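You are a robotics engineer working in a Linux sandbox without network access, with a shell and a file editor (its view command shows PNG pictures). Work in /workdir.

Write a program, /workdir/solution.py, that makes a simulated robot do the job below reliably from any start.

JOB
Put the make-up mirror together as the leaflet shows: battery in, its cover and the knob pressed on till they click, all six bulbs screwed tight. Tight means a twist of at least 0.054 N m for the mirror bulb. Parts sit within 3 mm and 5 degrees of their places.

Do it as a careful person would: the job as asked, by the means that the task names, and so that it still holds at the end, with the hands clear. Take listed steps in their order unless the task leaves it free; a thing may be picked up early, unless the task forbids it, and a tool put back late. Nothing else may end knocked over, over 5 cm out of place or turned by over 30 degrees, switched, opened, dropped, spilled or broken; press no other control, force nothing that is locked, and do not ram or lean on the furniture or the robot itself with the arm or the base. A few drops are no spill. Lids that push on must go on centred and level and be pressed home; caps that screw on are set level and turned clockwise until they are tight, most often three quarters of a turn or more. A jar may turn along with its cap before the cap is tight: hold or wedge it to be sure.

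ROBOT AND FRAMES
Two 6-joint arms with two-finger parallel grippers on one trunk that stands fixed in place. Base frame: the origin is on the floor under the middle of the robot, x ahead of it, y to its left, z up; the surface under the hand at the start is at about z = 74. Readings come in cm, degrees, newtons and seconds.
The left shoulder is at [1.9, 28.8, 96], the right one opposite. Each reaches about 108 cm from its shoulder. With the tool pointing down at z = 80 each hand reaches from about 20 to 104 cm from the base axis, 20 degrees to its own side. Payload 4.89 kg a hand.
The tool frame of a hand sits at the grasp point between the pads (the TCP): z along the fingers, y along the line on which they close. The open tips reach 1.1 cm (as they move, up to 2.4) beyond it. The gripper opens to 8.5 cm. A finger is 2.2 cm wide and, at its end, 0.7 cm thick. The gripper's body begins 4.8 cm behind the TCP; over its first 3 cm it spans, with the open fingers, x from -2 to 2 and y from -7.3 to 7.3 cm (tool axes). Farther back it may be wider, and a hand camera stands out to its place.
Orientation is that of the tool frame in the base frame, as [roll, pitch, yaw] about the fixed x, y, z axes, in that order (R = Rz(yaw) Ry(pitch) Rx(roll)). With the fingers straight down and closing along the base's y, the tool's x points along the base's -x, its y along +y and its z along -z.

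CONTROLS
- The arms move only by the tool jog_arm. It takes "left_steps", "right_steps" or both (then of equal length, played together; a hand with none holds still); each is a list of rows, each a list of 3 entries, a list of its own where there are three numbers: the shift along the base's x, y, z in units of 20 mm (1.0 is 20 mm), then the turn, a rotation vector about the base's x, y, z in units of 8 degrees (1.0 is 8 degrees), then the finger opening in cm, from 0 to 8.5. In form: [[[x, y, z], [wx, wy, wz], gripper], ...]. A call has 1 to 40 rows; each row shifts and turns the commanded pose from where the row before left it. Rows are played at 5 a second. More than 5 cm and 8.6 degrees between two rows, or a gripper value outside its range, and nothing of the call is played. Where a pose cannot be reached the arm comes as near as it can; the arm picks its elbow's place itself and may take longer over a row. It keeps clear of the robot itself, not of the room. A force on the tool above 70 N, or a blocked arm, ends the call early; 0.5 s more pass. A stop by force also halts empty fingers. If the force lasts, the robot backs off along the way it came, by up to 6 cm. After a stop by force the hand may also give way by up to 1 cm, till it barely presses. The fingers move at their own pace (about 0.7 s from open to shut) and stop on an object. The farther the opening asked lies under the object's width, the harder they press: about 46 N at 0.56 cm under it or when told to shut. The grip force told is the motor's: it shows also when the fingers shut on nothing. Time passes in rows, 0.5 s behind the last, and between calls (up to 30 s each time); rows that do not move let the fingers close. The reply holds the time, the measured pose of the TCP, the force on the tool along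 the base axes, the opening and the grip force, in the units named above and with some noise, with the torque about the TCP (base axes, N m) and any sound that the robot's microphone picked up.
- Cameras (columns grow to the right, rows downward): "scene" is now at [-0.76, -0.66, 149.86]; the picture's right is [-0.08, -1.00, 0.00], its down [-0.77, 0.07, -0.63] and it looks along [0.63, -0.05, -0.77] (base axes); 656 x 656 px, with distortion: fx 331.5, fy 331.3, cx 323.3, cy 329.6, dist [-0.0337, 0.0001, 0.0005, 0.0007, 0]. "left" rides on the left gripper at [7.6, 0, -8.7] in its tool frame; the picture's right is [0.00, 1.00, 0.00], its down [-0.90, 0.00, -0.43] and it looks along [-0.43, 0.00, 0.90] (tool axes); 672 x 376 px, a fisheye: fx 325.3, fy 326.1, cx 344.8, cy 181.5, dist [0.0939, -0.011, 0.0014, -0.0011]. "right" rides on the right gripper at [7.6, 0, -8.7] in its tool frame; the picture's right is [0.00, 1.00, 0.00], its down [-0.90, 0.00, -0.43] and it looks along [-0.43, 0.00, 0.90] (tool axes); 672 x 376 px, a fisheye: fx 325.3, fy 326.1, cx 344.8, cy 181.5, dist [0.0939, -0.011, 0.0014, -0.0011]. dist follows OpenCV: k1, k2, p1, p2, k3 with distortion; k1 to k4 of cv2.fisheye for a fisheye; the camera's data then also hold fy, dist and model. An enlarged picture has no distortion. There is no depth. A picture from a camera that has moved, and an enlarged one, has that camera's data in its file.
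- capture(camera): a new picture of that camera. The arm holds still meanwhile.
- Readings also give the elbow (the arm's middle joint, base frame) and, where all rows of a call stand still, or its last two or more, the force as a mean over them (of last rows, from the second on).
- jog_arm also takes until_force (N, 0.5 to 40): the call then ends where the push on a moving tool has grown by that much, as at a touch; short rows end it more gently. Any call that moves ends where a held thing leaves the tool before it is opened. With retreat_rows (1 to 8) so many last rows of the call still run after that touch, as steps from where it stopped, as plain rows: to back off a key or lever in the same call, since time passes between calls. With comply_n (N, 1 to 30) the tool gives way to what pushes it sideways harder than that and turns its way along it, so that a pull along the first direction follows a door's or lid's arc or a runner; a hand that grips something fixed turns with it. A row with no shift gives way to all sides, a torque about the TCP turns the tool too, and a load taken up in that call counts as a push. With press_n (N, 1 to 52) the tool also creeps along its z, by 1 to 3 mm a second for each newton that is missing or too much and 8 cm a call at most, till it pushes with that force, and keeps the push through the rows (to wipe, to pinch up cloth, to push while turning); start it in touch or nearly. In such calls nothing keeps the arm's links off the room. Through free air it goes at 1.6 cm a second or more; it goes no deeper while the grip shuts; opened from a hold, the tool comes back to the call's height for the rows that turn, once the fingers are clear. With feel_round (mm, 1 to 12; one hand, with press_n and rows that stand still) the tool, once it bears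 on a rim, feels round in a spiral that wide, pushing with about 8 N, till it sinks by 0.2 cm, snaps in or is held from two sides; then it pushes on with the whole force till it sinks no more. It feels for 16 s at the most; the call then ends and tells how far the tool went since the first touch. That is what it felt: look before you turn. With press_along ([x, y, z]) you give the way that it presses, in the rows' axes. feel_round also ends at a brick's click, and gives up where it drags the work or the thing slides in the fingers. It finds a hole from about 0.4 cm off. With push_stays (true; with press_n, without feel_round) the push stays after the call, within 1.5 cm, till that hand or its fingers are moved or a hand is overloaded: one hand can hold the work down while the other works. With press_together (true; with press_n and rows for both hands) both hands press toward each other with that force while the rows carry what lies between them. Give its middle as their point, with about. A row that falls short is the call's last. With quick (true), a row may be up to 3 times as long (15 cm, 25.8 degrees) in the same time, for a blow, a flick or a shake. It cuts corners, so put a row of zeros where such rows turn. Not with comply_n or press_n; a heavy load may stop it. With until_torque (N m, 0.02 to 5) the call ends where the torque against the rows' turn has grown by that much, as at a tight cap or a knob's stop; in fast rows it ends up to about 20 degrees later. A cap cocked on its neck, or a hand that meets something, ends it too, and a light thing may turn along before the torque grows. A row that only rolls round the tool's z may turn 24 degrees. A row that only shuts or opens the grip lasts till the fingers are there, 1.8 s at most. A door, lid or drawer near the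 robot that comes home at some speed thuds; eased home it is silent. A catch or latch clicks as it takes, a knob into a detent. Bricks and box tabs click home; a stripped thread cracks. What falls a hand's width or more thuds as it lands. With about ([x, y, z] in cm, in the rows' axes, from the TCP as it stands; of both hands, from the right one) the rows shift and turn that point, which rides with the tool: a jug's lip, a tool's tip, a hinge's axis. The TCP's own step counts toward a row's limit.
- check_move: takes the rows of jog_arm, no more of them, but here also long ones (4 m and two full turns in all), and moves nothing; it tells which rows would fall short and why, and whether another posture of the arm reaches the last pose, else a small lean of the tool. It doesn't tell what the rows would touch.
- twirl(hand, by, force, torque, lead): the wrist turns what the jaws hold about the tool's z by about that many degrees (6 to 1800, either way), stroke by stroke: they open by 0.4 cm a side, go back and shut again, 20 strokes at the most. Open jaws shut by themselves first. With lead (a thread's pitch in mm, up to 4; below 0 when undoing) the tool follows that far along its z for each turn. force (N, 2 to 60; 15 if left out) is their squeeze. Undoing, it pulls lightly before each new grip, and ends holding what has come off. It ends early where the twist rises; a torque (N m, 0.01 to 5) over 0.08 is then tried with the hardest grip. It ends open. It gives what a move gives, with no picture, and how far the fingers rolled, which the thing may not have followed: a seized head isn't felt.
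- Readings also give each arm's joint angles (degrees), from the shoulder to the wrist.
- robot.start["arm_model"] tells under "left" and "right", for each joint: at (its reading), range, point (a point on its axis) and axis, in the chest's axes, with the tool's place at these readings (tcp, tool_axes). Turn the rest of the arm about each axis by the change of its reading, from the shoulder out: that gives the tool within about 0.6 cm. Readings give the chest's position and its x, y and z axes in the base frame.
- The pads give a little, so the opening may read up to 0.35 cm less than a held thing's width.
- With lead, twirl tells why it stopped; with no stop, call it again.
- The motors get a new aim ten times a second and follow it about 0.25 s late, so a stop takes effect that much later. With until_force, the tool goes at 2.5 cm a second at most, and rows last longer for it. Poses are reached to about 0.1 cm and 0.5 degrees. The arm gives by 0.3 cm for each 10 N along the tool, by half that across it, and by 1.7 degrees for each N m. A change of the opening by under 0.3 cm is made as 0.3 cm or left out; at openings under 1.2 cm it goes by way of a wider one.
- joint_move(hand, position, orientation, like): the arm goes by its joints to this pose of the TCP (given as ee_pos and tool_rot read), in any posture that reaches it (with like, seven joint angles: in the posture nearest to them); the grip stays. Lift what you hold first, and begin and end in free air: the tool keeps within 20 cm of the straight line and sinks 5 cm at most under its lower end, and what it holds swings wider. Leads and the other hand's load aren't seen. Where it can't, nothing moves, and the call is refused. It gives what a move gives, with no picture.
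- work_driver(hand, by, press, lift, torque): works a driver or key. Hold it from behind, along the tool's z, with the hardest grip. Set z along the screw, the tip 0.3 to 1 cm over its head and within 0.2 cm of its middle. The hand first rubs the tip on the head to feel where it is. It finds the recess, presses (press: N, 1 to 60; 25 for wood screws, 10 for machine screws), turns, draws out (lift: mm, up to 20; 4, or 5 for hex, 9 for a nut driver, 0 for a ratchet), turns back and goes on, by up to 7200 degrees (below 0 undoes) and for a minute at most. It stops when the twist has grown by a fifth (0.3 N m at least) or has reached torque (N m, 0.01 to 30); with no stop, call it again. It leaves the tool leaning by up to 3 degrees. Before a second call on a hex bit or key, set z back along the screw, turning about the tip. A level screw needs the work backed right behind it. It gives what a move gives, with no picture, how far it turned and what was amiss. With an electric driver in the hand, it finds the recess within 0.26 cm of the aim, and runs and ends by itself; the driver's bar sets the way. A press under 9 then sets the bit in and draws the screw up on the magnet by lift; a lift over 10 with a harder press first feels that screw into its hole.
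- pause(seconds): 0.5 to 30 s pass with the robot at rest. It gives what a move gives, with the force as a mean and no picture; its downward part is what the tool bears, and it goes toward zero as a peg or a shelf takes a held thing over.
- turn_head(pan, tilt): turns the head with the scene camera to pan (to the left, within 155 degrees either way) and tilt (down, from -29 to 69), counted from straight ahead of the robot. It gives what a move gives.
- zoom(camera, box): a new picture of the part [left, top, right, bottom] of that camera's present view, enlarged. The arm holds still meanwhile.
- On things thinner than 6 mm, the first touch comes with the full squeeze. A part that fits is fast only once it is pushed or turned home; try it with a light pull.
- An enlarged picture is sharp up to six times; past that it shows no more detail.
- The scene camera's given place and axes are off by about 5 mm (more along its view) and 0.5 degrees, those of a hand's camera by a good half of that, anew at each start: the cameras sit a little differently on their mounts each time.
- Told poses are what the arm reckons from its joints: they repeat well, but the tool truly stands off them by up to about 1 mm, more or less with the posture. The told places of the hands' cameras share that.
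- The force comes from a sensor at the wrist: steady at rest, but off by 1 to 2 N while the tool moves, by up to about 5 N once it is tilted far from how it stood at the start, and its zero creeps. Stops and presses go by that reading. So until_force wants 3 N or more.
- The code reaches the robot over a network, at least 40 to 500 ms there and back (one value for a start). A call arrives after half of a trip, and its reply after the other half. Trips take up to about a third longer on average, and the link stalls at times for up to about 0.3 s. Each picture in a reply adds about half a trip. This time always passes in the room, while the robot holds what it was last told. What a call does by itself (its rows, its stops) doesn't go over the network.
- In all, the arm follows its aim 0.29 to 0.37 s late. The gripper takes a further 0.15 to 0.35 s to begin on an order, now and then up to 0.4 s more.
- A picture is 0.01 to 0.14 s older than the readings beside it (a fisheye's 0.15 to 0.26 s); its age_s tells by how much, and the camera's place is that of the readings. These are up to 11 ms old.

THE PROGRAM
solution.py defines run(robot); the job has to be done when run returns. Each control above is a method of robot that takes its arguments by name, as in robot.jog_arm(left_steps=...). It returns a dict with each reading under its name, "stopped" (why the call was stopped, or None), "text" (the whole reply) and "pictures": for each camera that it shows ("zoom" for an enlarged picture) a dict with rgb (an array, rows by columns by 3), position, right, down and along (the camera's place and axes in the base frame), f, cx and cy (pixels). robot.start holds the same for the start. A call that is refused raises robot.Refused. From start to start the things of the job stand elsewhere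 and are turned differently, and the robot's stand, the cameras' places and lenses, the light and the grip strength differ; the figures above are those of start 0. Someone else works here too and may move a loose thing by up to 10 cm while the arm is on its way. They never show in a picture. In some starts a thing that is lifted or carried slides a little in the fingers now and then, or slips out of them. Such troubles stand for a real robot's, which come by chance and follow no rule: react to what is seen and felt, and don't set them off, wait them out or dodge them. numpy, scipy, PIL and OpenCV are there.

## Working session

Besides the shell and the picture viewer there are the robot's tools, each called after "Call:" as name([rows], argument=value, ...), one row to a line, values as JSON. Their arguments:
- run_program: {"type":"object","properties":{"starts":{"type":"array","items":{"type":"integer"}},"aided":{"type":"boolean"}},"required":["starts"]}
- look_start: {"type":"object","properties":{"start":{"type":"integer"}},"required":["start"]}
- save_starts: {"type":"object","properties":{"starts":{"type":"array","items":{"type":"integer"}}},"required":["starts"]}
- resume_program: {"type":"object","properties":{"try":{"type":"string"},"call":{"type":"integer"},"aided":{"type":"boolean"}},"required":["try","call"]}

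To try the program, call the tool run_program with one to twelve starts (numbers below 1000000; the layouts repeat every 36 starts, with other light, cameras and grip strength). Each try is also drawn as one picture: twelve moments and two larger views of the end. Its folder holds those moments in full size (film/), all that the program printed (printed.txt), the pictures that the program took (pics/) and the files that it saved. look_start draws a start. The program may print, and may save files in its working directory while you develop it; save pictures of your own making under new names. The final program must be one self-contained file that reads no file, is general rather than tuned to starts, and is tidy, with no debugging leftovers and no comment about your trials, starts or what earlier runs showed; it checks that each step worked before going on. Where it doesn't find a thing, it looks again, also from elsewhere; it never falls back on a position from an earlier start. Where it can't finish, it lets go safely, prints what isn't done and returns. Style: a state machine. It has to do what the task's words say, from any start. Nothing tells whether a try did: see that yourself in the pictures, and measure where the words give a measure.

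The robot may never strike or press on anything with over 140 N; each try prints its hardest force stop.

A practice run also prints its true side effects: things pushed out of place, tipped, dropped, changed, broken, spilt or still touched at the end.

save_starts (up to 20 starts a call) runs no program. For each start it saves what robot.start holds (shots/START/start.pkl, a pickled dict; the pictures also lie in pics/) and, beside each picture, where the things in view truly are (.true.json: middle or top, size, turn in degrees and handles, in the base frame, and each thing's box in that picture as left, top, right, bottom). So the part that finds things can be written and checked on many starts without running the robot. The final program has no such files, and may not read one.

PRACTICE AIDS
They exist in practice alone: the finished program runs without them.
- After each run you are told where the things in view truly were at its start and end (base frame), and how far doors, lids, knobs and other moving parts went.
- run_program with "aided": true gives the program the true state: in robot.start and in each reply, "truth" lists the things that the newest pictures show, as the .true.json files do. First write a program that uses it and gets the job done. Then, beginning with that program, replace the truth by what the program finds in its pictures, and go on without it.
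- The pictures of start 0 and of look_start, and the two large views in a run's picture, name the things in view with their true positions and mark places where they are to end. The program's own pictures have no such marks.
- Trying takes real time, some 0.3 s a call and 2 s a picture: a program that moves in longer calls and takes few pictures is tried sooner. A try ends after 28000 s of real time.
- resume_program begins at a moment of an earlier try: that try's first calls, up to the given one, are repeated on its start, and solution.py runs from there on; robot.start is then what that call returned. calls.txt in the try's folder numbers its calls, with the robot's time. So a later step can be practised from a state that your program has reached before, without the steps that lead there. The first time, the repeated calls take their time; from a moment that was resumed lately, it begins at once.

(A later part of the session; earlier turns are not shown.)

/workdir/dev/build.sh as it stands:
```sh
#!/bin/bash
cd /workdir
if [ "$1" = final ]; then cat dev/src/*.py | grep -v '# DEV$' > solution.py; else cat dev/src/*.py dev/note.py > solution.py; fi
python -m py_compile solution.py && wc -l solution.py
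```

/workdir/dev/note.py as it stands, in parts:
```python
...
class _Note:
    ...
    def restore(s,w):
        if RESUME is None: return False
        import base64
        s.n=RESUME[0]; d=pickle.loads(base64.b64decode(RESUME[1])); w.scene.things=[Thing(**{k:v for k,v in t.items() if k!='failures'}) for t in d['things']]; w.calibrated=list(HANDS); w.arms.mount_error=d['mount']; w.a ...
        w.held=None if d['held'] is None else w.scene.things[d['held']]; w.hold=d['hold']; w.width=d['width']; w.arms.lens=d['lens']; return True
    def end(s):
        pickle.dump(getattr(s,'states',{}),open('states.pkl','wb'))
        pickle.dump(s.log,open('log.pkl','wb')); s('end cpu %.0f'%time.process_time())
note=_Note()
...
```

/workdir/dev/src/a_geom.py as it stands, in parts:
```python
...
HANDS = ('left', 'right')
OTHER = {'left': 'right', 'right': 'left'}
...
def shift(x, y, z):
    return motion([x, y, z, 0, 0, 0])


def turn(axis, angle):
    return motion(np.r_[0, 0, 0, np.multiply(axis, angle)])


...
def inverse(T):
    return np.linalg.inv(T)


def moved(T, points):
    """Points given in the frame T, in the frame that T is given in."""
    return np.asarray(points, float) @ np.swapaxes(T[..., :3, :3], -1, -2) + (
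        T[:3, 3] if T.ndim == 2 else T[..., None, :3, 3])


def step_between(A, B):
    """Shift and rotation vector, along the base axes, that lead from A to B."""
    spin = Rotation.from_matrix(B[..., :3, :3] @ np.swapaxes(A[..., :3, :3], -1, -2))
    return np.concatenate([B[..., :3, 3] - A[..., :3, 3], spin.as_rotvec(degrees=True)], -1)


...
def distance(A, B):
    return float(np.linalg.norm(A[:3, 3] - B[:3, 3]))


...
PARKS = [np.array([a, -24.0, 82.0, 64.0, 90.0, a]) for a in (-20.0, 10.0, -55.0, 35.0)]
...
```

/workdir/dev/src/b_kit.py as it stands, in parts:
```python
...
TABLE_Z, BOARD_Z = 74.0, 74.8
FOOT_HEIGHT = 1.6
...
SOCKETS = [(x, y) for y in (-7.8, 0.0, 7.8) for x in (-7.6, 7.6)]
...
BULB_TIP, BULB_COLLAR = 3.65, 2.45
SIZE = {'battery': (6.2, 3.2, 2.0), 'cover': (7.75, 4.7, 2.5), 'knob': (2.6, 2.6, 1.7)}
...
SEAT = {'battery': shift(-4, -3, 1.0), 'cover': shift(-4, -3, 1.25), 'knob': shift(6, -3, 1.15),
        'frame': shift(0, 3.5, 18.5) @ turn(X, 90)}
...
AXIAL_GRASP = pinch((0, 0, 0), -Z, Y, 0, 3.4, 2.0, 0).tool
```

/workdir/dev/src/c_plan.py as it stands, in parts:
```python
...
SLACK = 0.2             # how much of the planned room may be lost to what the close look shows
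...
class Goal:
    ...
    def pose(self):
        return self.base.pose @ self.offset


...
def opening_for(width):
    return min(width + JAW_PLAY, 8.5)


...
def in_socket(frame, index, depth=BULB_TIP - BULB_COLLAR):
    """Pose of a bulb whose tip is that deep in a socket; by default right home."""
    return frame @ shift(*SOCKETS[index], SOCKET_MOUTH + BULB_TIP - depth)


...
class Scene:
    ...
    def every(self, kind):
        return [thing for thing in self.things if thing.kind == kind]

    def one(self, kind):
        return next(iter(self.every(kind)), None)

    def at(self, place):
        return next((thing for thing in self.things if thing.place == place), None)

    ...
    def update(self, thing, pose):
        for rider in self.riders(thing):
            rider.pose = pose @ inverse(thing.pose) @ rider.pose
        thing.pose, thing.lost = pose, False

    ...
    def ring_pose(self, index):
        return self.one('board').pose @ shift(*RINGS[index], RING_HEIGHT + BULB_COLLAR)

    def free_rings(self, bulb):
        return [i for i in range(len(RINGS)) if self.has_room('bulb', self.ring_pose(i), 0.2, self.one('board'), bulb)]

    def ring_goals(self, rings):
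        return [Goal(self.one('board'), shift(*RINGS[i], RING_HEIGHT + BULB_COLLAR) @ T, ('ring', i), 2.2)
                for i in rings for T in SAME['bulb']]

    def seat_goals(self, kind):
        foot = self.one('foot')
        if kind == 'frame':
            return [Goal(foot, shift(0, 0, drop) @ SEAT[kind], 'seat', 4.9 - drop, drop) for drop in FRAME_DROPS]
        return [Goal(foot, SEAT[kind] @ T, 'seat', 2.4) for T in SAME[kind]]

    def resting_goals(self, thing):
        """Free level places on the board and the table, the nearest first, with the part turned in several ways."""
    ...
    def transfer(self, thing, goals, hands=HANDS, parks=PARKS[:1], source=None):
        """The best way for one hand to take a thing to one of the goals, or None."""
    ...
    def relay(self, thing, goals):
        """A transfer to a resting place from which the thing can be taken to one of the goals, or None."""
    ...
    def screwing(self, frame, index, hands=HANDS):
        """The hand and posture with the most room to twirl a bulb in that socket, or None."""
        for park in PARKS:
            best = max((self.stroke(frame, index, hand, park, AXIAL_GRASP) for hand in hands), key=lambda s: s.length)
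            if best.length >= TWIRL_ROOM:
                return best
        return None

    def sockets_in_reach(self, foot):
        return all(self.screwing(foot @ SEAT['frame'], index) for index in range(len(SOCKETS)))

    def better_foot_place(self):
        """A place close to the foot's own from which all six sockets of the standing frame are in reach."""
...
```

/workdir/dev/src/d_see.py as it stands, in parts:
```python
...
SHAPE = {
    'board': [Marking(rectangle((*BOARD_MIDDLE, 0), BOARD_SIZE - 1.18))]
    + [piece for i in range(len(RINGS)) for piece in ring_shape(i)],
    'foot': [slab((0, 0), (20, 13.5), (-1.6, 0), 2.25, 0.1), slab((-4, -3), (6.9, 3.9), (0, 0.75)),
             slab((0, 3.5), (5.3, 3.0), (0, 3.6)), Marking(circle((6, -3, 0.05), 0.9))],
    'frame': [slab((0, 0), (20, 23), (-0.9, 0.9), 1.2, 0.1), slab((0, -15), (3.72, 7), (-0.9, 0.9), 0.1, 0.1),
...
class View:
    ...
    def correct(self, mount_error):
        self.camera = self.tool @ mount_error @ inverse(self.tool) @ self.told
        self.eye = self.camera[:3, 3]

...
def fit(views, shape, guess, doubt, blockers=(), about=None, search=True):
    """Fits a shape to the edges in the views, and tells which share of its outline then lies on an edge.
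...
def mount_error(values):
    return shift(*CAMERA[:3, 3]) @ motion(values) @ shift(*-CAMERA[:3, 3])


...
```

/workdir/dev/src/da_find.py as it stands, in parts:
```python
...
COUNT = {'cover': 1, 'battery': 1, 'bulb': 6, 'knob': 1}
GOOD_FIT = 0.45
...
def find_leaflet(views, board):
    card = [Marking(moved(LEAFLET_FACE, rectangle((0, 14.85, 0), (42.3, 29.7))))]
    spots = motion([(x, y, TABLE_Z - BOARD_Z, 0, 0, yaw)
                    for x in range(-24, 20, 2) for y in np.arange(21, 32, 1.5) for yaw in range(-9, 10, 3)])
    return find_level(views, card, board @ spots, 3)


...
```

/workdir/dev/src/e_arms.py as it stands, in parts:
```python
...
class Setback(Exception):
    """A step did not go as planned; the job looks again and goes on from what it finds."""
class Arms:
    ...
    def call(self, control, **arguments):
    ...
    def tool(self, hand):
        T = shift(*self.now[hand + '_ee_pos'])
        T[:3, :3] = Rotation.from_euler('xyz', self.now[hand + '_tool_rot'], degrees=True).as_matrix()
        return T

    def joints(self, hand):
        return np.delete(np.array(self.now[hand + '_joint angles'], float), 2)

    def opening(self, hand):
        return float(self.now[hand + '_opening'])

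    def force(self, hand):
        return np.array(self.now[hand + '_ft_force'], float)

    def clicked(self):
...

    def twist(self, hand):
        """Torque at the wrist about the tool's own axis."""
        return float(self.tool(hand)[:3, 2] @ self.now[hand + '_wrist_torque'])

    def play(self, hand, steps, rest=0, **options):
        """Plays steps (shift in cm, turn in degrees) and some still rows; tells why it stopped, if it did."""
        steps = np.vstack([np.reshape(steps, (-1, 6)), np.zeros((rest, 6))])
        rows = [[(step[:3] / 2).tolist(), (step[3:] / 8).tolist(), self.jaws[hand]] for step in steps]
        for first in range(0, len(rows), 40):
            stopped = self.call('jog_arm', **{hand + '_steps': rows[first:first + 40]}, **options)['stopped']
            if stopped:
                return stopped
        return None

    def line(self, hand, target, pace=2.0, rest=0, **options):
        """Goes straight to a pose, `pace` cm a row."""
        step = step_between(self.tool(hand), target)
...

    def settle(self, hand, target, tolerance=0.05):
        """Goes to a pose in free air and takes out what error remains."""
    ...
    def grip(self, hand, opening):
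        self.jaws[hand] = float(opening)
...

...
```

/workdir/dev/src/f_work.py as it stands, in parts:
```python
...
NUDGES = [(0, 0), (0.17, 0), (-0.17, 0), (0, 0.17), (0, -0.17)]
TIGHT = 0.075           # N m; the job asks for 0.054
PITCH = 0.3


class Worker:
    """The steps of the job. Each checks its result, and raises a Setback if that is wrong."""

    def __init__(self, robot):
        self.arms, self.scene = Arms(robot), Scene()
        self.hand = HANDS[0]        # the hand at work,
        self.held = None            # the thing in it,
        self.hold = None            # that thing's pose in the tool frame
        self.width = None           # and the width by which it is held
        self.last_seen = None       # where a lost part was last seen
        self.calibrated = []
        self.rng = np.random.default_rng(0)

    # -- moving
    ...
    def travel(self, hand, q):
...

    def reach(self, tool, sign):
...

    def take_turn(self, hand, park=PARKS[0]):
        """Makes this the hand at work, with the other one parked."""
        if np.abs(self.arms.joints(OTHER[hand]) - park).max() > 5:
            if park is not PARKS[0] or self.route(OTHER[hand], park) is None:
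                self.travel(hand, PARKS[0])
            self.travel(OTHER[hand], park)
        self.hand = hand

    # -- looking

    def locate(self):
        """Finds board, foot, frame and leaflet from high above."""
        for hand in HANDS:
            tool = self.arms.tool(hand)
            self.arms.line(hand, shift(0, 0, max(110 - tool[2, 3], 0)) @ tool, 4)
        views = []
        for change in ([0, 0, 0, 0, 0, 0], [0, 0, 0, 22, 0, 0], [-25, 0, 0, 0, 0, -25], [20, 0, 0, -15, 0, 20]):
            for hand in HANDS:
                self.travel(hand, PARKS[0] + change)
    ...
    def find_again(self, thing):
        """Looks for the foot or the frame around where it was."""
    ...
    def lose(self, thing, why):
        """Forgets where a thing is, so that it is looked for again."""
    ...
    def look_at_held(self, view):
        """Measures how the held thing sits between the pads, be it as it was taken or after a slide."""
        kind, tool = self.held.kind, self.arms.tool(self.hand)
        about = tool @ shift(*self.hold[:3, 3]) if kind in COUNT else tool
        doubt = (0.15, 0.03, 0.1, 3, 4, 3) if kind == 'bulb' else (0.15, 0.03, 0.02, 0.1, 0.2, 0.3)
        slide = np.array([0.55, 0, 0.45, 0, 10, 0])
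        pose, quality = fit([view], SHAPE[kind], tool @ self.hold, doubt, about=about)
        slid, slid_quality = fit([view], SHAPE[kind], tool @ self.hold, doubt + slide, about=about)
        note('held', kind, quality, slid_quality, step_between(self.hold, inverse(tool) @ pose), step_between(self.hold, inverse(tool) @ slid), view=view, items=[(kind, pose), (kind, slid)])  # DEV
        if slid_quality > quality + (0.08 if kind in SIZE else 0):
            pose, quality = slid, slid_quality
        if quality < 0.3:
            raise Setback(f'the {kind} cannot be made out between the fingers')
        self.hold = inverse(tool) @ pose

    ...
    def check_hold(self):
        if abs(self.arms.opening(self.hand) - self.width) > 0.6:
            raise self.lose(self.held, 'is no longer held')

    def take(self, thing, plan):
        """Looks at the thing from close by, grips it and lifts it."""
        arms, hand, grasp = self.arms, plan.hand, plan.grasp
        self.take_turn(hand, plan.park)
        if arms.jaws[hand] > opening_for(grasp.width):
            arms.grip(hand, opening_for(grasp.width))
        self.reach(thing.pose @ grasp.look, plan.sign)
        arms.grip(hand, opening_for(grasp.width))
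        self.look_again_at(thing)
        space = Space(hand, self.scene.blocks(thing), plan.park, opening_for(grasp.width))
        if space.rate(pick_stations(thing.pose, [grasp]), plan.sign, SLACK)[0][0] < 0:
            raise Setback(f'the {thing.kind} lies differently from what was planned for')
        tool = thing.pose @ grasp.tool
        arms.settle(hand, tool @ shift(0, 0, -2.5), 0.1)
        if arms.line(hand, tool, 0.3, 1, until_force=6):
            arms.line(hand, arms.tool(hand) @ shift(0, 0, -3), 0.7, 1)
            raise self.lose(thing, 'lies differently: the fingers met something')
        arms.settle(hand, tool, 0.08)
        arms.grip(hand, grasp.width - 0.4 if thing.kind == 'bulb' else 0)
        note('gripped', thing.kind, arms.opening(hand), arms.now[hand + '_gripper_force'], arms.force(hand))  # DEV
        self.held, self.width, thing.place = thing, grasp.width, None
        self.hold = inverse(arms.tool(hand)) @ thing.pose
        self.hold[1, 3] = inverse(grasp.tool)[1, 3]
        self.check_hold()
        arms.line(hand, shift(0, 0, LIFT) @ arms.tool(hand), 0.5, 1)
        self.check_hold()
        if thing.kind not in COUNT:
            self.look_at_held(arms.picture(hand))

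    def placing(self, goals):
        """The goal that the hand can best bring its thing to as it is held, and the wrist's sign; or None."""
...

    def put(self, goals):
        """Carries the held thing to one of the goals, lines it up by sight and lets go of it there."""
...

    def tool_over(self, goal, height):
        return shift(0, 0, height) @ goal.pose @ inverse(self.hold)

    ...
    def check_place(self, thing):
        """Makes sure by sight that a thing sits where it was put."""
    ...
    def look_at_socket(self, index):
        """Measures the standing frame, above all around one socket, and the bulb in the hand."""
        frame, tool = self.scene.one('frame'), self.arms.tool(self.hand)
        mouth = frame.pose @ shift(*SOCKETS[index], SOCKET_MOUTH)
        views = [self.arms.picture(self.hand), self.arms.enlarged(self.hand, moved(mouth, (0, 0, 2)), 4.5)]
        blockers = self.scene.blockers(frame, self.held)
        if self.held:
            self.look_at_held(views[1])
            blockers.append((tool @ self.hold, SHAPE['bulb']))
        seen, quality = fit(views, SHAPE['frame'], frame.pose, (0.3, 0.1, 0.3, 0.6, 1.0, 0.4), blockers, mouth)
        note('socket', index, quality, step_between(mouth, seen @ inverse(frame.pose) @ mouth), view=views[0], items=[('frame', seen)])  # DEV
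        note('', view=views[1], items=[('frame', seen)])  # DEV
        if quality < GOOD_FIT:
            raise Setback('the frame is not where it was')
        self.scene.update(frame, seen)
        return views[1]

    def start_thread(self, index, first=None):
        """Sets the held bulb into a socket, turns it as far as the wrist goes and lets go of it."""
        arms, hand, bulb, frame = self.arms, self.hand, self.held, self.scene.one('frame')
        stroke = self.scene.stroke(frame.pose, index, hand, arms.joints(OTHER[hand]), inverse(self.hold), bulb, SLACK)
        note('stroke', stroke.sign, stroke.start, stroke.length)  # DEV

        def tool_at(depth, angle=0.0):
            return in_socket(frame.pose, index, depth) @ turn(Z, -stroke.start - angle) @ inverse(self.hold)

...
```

```bash
cd /workdir/dev/src; python - <<'EOF'
s=open('f_work.py').read()
a=s.index("    def start_thread(self, index, first=None):")
s=s[:a]+'''    def start_thread(self, index):
        """Sets the held bulb into a socket, turns it until the thread holds it and lets go of it."""
        arms, hand, bulb, frame = self.arms, self.hand, self.held, self.scene.one('frame')
        for nudge in [(0, 0), *NUDGES]:
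            stroke = self.scene.stroke(frame.pose, index, hand, arms.joints(OTHER[hand]), inverse(self.hold),
                                       bulb, SLACK)
            note('stroke', index, stroke.sign, stroke.start, stroke.length)  # DEV
            if stroke.length < FIRST_TURN[0]:
                break
            angles = np.arange(0, min(stroke.length, FIRST_TURN[1]) + 1, 7.5)
            start = stroke.start + (stroke.length - angles[-1]) / 2

            def tool_at(depth, angle=0.0):
                return (in_socket(frame.pose, index, depth) @ shift(*nudge, 0) @ turn(Z, -start - angle)
                        @ inverse(self.hold))

            self.reach(tool_at(-1.5), stroke.sign)
            self.check_hold()
            for _ in range(3):
                before = arms.tool(hand)
                self.look_at_socket(index)
                arms.settle(hand, tool_at(-0.7), 0.04)
                if np.linalg.norm(np.cross(arms.tool(hand)[:3, 3] - before[:3, 3], frame.pose[:3, 2])) < 0.25:
                    break
            if self.turn_in(tool_at, angles):
                self.held, bulb.place = None, ('socket', index)
                bulb.pose = in_socket(frame.pose, index, THREAD_START + PITCH * angles[-1] / 360)
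                arms.grip(hand, opening_for(3.4))
                arms.line(hand, arms.tool(hand) @ shift(0, 0, -4), 0.7, 1)
                return
            self.check_hold()
        raise Setback('the bulb did not catch in its socket')

    def turn_in(self, tool_at, angles):
        """Pushes the bulb lightly on the thread and turns it; unless it then resists a pull, draws it out again."""
        arms, hand, frame = self.arms, self.hand, self.scene.one('frame')
        outward = frame.pose[:3, 2]

        def depth():
            return (tool_at(0) @ self.hold - arms.tool(hand) @ self.hold)[:3, 3] @ outward

        # The frame gives way to the push, the more so the higher up it is pushed.
        pushed = THREAD_START + 0.1 + 0.008 * ((tool_at(0) @ self.hold)[2, 3] - BOARD_Z - FOOT_HEIGHT)
        free = arms.steady_force(hand) @ outward
        arms.line(hand, tool_at(pushed), 0.15, 1, until_force=5)
        note('in', depth(), pushed, arms.now['stopped'], arms.steady_force(hand) @ outward - free, items=[('bulb', arms.tool(hand) @ self.hold), ('frame', frame.pose)])  # DEV
        if depth() > THREAD_START - 0.2:
            tools = np.array([tool_at(pushed + PITCH * angle / 360, angle) for angle in angles])
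            arms.play(hand, step_between(tools[:-1], tools[1:]), 1)
            note('turned', depth(), arms.now['stopped'], arms.steady_force(hand) @ outward - free, arms.sounds, items=[('bulb', arms.tool(hand) @ self.hold), ('frame', frame.pose)])  # DEV
            for _ in range(8):
                arms.play(hand, (*0.14 * outward, 0, 0, 0), 1)
                pull = free - arms.steady_force(hand) @ outward
                note('pull', depth(), pull)  # DEV
                if pull > PULL:
                    rest = THREAD_START + PITCH * angles[-1] / 360
                    arms.play(hand, (*(depth() - rest) * outward, 0, 0, 0), 1)
                    return True
        arms.line(hand, shift(*(depth() + 1.5) * outward) @ arms.tool(hand), 0.4, 1, until_force=6)
        return False

    def tighten(self, index, plan):
        """Twirls the bulb in a socket until it has twice stood up to the twist."""
        arms, hand, frame, bulb = self.arms, plan.hand, self.scene.one('frame'), self.scene.at(('socket', index))
        depth = -moved(inverse(in_socket(frame.pose, index, 0)), bulb.pose[:3, 3])[2]

        def tool_at(depth):
            return in_socket(frame.pose, index, depth) @ turn(Z, -plan.start - (plan.length - TWIRL) / 2) @ AXIAL_GRASP

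        self.take_turn(hand, plan.park)
        if arms.jaws[hand] != opening_for(3.4):
            arms.grip(hand, opening_for(3.4))
        self.reach(tool_at(-3.5), plan.sign)
        self.look_at_socket(index)
        arms.settle(hand, tool_at(-2.0), 0.05)
        stopped, stalls = arms.line(hand, tool_at(depth), 0.4, 1, until_force=6), 0
        total = []  # DEV
        for _ in range(0 if stopped else 18):
            arms.settle(hand, tool_at(depth), 0.08)
            reply = arms.call('twirl', hand=hand, by=TWIRL, force=10, torque=TIGHT, lead=10 * PITCH)
            stopped, rolled = reply['stopped'] or '', abs(reply['fingers rolled'])
            total.append(round(rolled) if not stopped else (round(rolled), stopped[:14]))  # DEV
            depth = min(depth + PITCH * rolled / 360, BULB_TIP - BULB_COLLAR)
            stalls = (stalls + 1 if rolled < 10 else 1) if 'twist' in stopped else 0
            if stalls == 2 or 'nothing' in stopped:
                break
        note('twirled', index, total, depth, arms.sounds, items=[('bulb', in_socket(frame.pose, index)), ('frame', frame.pose)])  # DEV
        arms.grip(hand, opening_for(3.4))
        arms.line(hand, arms.tool(hand) @ shift(0, 0, -4), 0.7, 1)
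        bulb.pose = in_socket(frame.pose, index, BULB_TIP - BULB_COLLAR if stalls == 2 else depth)
        self.check_place(bulb)
        if stalls < 2:
            raise Setback('the bulb did not get tight')
        bulb.fast = True
'''
s=s.replace('''PITCH = 0.3
''','''PITCH = 0.3
THREAD_START = 0.35     # how deep a bulb's tip goes into a socket before it has to be turned
FIRST_TURN = (75, 240)  # the least and the most that a bulb is turned before it is let go
TWIRL = 90
PULL = 2.0              # N that a bulb has to bear before it is let go
''')
s=s.replace('''        if slid_quality > quality + (0.08 if kind in SIZE else 0):''','''        if slid_quality > quality + (0.08 if kind in SIZE else 0.05 if kind == 'bulb' else 0):''')
s=s.replace('''        if abs(self.arms.opening(self.hand) - self.width) > 0.6:
''','''        if abs(self.arms.opening(self.hand) - self.width) > 0.6 or self.arms.squeeze(self.hand) < 4:
''')
s=s.replace('''        seen, quality = fit(views, SHAPE['frame'], frame.pose, (0.3, 0.1, 0.3, 0.6, 1.0, 0.4), blockers, mouth)
''','''        seen, quality = fit(views, SHAPE['frame'], frame.pose, (0.3, 0.1, 0.3, 0.6, 1.0, 0.4), blockers, mouth)
        if quality < GOOD_FIT:
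            seen, quality = fit(views, SHAPE['frame'], frame.pose, (1.2, 0.1, 1.2, 1.0, 5.0, 0.5), blockers, mouth)
''')
s=s.replace('''        self.scene.update(frame, seen)
        return views[1]
''','''        self.scene.update(frame, seen)
''')
s=s.replace('''    def tool_over(self, goal, height):''','''    def set_aside(self):
        """Puts the held thing down where it can be taken up again."""
        thing = self.held
        rings = self.scene.ring_goals(self.scene.free_rings(thing)) if thing.kind == 'bulb' else []
        self.put(rings if rings and self.placing(rings) else self.scene.resting_goals(thing))

    def set_down(self):
        """Lowers the held thing straight down until it bears, and lets go of it."""
        arms, hand = self.arms, self.hand
        arms.line(hand, shift(0, 0, TABLE_Z - arms.tool(hand)[2, 3]) @ arms.tool(hand), 0.4, 1, until_force=5)
        setback = self.lose(self.held, 'had to be set down')
        arms.grip(hand, opening_for(self.width))
        arms.line(hand, arms.tool(hand) @ shift(0, 0, -3.5), 0.5, 1)
        raise setback

    def tool_over(self, goal, height):''')
open('f_work.py','w').write(s)

s=open('e_arms.py').read()
s=s.replace('''    def force(self, hand):
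        return np.array(self.now[hand + '_ft_force'], float)
''','''    def squeeze(self, hand):
        return float(self.now[hand + '_gripper_force'])

    def force(self, hand):  # DEV
        return np.array(self.now[hand + '_ft_force'], float)  # DEV

    def steady_force(self, hand):
        """The force on the tool as a mean over a moment's rest."""
        self.play(hand, [], 3)
        return np.array(self.now[hand + '_mean force'], float)
''')
a=s.index("    def twist(self, hand):"); b=s.index("    def play(self")
s=s[:a]+s[b:]
open('e_arms.py','w').write(s)
EOF
cat > g_job.py <<'EOF'


# ---------------------------------------------------------------- the state machine

MOST_STEPS = 160
MOST_SETBACKS = 30


class Job:
    """Each state does one step and gives the state to go on with.

    A state whose work is done already just passes on, so after a setback the job runs through them anew.
    """

    def __init__(self, robot):
        self.worker = Worker(robot)
        self.scene = self.worker.scene
        self.views = []         # pictures from above, until the leaflet has been measured in them
        self.tries_to_free = 0

    def run(self):
        state, setbacks = self.locate, 0
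        while state and setbacks < MOST_SETBACKS and self.worker.moves < MOST_STEPS:
            try:
                state = state()
            except Setback as setback:
                print(f'{state.__name__}: {setback}')
                note('SETBACK', state.__name__, setback)  # DEV
                state, setbacks = self.recover, setbacks + 1
        self.finish()

    # -- states

    def locate(self):
        if not self.scene.things:
            self.views = self.worker.locate()
        return self.calibrate

    def calibrate(self):
        for hand in reversed(HANDS):
            if hand not in self.worker.calibrated:
                self.worker.calibrate(hand)
        return self.survey

    def survey(self):
        for thing in self.scene.things:
            if thing.lost:
                self.worker.find_again(thing)
        views = self.worker.survey()
        if self.views:
            for view in self.views:
                view.correct(self.worker.arms.mount_error[view.hand])
            self.scene.one('leaflet').pose, _ = find_leaflet(self.views + views, self.scene.one('board').pose)
            self.views = []
            note('things', items=[(t.kind, t.pose) for t in self.scene.things[1:]])  # DEV
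        return self.insert_battery

    def insert_battery(self):
        return self.press_cover if self.seat('battery') else self.insert_battery

    def press_cover(self):
        return self.press_knob if self.seat('cover') and self.press('cover') else self.press_cover

    def press_knob(self):
        return self.stand_bulbs if self.seat('knob') and self.press('knob') else self.press_knob

    def stand_bulbs(self):
        """Stands the bulbs in their rings, from where they can be taken end on, while the frame is out of the way."""
        if self.scene.one('frame').place is None:
            lying = [bulb for bulb in self.scene.every('bulb') if bulb.place is None]
            if self.move_one_of(lying, lambda bulb: self.scene.ring_goals(self.scene.free_rings(bulb))):
                return self.stand_bulbs
        return self.place_foot

    def place_foot(self):
        """Shifts the foot a little if the arms could not get at all sockets as it stands."""
        foot = self.scene.one('foot')
        if self.scene.one('frame').place is None and not self.scene.sockets_in_reach(foot.pose):
            goal = self.scene.better_foot_place()
            if goal and self.move_one_of([foot], lambda _: [goal]):
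                foot.lost = True
                self.worker.find_again(foot)
        return self.raise_frame

    def raise_frame(self):
        return self.screw_bulbs if self.seat('frame') else self.raise_frame

    def screw_bulbs(self):
        frame = self.scene.one('frame')
        for index in self.open_sockets():
            plan = self.scene.screwing(frame.pose, index)
            if plan is None:
                continue
            if self.scene.at(('socket', index)):
                self.worker.tighten(index, plan)
            elif self.fetch_bulb(plan):
                self.worker.start_thread(index)
            return self.screw_bulbs
        return None

    def recover(self):
        """Empties the hand."""
        if self.worker.held:
            self.tries_to_free += 1
            self.worker.check_hold()
            if self.tries_to_free > 3:
                self.worker.set_down()
            self.worker.set_aside()
        self.tries_to_free = 0
        return self.locate

    def finish(self):
        """Lets go of everything, draws both arms back and tells what is not done."""
        for step in [self.recover] * 4 + [self.worker.park]:
            try:
                step()
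            except Setback as setback:
                print(f'finish: {setback}')
        left = [kind for kind in SEAT if not self.is_done(kind)] + [f'bulb {i + 1}' for i in self.open_sockets()]
        print('Not done: ' + ', '.join(left) if left else 'The mirror is put together.')

    # -- what the states share

    def is_done(self, kind):
        thing = self.scene.one(kind)
        return thing is not None and thing.place == 'seat' and (thing.fast or kind in ('battery', 'frame'))

    def open_sockets(self):
        bulbs = [self.scene.at(('socket', index)) for index in range(len(SOCKETS))]
        return [index for index, bulb in enumerate(bulbs) if bulb is None or not bulb.fast]

    def seat(self, kind):
        """Brings a part to its seat on the foot, or a step nearer to that; tells whether it is there."""
        thing = self.scene.one(kind)
        if thing is None:
            raise Setback(f'the {kind} was not found')
        if thing.place is None and not self.move_one_of([thing], lambda _: self.scene.seat_goals(kind)):
            self.make_way(thing)
        return thing.place == 'seat'

    def press(self, kind):
        thing = self.scene.one(kind)
        if not thing.fast:
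            self.worker.press(thing)
        return thing.fast

    def move_one_of(self, things, goals_for):
        """Takes the handiest of the things to one of its goals, or else to where that can be done from."""
        for parks in (PARKS[:1], PARKS[1:]):
            plans = [(self.scene.transfer(thing, goals_for(thing), parks=parks), thing) for thing in things]
            if any(plan for plan, _ in plans):
                plan, thing = min((option for option in plans if option[0]), key=lambda option: option[0].cost)
                goals = goals_for(thing)
                self.worker.take(thing, plan)
                self.worker.put(goals)
                return True
        for thing in things:
            plan = self.scene.relay(thing, goals_for(thing))
            if plan:
                self.worker.take(thing, plan)
                self.worker.put([plan.goal])
                return True
        return False

    def make_way(self, thing):
        """Moves the nearest loose part away from a thing that no hand can get at."""
        def away(other):
            rings = self.scene.ring_goals(self.scene.free_rings(other)) if other.kind == 'bulb' else []
            return rings or [goal for goal in self.scene.resting_goals(other) if distance(goal.pose, thing.pose) > 12]

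        loose = [other for other in self.scene.things if other.kind in COUNT and other is not thing
                 and other.place is None and distance(other.pose, thing.pose) < 20]
        for other in sorted(loose, key=lambda other: distance(other.pose, thing.pose)):
            if self.move_one_of([other], away):
                return
        raise self.worker.lose(thing, 'cannot be reached')

    def fetch_bulb(self, screwing):
        """Takes a standing bulb with the hand that is to screw it in, or first brings one within its reach."""
        scene = self.scene

        def lifting(bulb, ring):
            return scene.transfer(bulb, scene.ring_goals([ring]), [screwing.hand], [screwing.park],
                                  scene.ring_pose(ring))

        spare = [bulb for bulb in scene.every('bulb') if bulb.place is None or bulb.place[0] == 'ring']
        if not spare:
            raise Setback('a bulb was not found')
        plans = [(lifting(bulb, bulb.place[1]), bulb) for bulb in spare if bulb.place]
        if any(plan for plan, _ in plans):
            plan, bulb = min((option for option in plans if option[0]), key=lambda option: option[0].cost)
            self.worker.take(bulb, plan)
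            return True
        handy = {bulb: [ring for ring in scene.free_rings(bulb) if lifting(bulb, ring)] for bulb in spare}
        if not self.move_one_of(spare, lambda bulb: scene.ring_goals(handy[bulb])):
            raise self.worker.lose(spare[0], 'cannot be reached')
        return False


def run(robot):
    note.start(robot); job = Job(robot); note.worker = job.worker; note.restore(job.worker)  # DEV
    try: return job.run()  # DEV
    finally: note.end()  # DEV
    Job(robot).run()
EOF
python - <<'EOF'
s=open('/workdir/dev/src/f_work.py').read()
s=s.replace('''        self.calibrated = []
''','''        self.calibrated = []
        self.moves = 0              # how often a thing was taken
''')
s=s.replace('''        arms, hand, grasp = self.arms, plan.hand, plan.grasp
''','''        arms, hand, grasp = self.arms, plan.hand, plan.grasp
        self.moves += 1
        note('take', thing.kind, hand, plan.cost, grasp.dislike, plan.sign, plan.park[0], plan.goal.place)  # DEV
''')
s=s.replace('''    # -- looking

    def locate''','''    def park(self):
        self.travel(self.hand, PARKS[0])
        self.travel(OTHER[self.hand], PARKS[0])

    # -- looking

    def locate''')
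open('/workdir/dev/src/f_work.py','w').write(s)
s=open('/workdir/dev/src/g_job.py').read()
s=s.replace("MOST_STEPS = 160","MOST_MOVES = 70").replace("MOST_STEPS","MOST_MOVES")
open('/workdir/dev/src/g_job.py','w').write(s)
EOF
cd /workdir; dev/build.sh
```

```text
2103 solution.py
```

Call:
run_program(starts=[9], aided=true)

```text
start 9: the program ran to its end; ended at 924 s after 411 calls; force stops 0; side effects: none; picture: runs/017_start9/film.png
truly, at the start (base frame, cm): mirror battery middle [39.1, 19.9, 75.8], turned 152.0 degrees; mirror frame middle [50.0, 42.5, 78.7], turned -90.0 degrees; battery cover middle [69.1, -17.0, 75.7], turned -47.0 degrees; dimmer knob middle [45.4, -1.9, 75.6], turned -100.0 degrees; mirror bulb middle [46.1, 3.5, 76.5], turned -41.0 degrees; mirror bulb middle [49.9, -17.9, 75.7], turned 7.0 degrees; mirror bulb middle [56.4, -19.4, 75.7], turned 95.0 degrees; mirror bulb middle [64.3, 27.0, 76.5], turned -106.0 degrees; mirror bulb middle [74.9, -12.0, 75.7], turned 138.0 degrees; mirror bulb middle [36.7, -23.0, 75.7], turned 32.0 degrees; mirror foot middle [54.5, 18.0, 77.4], turned -90.0 degrees; mirror parts board middle [50.5, 19.0, 76.0], turned -90.0 degrees; mirror leaflet middle [79.5, 23.4, 87.3], turned -90.0 degrees
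truly, at the end (base frame, cm): mirror frame middle [57.4, 18.0, 91.4], turned -90.0 degrees; battery cover middle [51.5, 22.0, 77.7], turned -90.0 degrees; dimmer knob middle [51.6, 12.0, 77.5], turned -90.0 degrees; mirror bulb middle [52.5, -5.0, 77.8], turned 84.0 degrees; mirror bulb middle [61.1, -5.0, 77.8], turned -102.0 degrees; mirror bulb middle [52.5, -12.6, 77.8], turned -74.0 degrees; mirror bulb middle [54.4, 25.6, 87.1], turned 90.0 degrees; mirror bulb middle [60.9, 2.5, 77.8], turned -95.0 degrees; mirror bulb middle [61.0, -12.4, 77.8], turned 159.0 degrees
screw_bulbs: the bulb lies differently from what was planned for
screw_bulbs: the bulb lies differently from what was planned for
screw_bulbs: the bulb lies differently from what was planned for
screw_bulbs: the bulb lies differently from what was planned for
screw_bulbs: the bulb lies differently from what was planned for
screw_bulbs: the bulb lies differently from what was planned for
screw_bulbs: the bulb lies differently from what was planned for
screw_bulbs: the bulb lies differently from what was planned for
screw_bulbs: the bulb lies differently from what was planned for
screw_bulbs: the bulb lies differently from what was planned for
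screw_bulbs: the bulb lies differently from what was planned for
screw_bulbs: the bulb lies differently from what was planned for
screw_bulbs: the bulb lies differently from what was planned for
screw_bulbs: the bulb lies differently from what was planned for
screw_bulbs: the bulb lies differently from what was planned for
screw_bulbs: the bulb lies differently from what was planned for
screw_bulbs: the bulb lies differently from what was planned for
screw_bulbs: the bulb lies differently from what was planned for
screw_bulbs: the bulb lies differently from what was planned for
screw_bulbs: the bulb lies differently from what was planned for
screw_bulbs: the bulb lies differently from what was planned for
screw_bulbs: the bulb lies differently from what was planned for
screw_bulbs: the bulb lies differently from what was planned for
screw_bulbs: the bulb lies differently from what was planned for
screw_bulbs: the bulb lies differently from what was planned for
screw_bulbs: the bulb lies differently from what was planned for
screw_bulbs: the bulb lies differently from what was planned for
screw_bulbs: the bulb lies differently from what was planned for
screw_bulbs: the bulb lies differently from what was planned for
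screw_bulbs: the bulb lies differently from what was planned for
Not done: bulb 2, bulb 3, bulb 4, bulb 5, bulb 6
```

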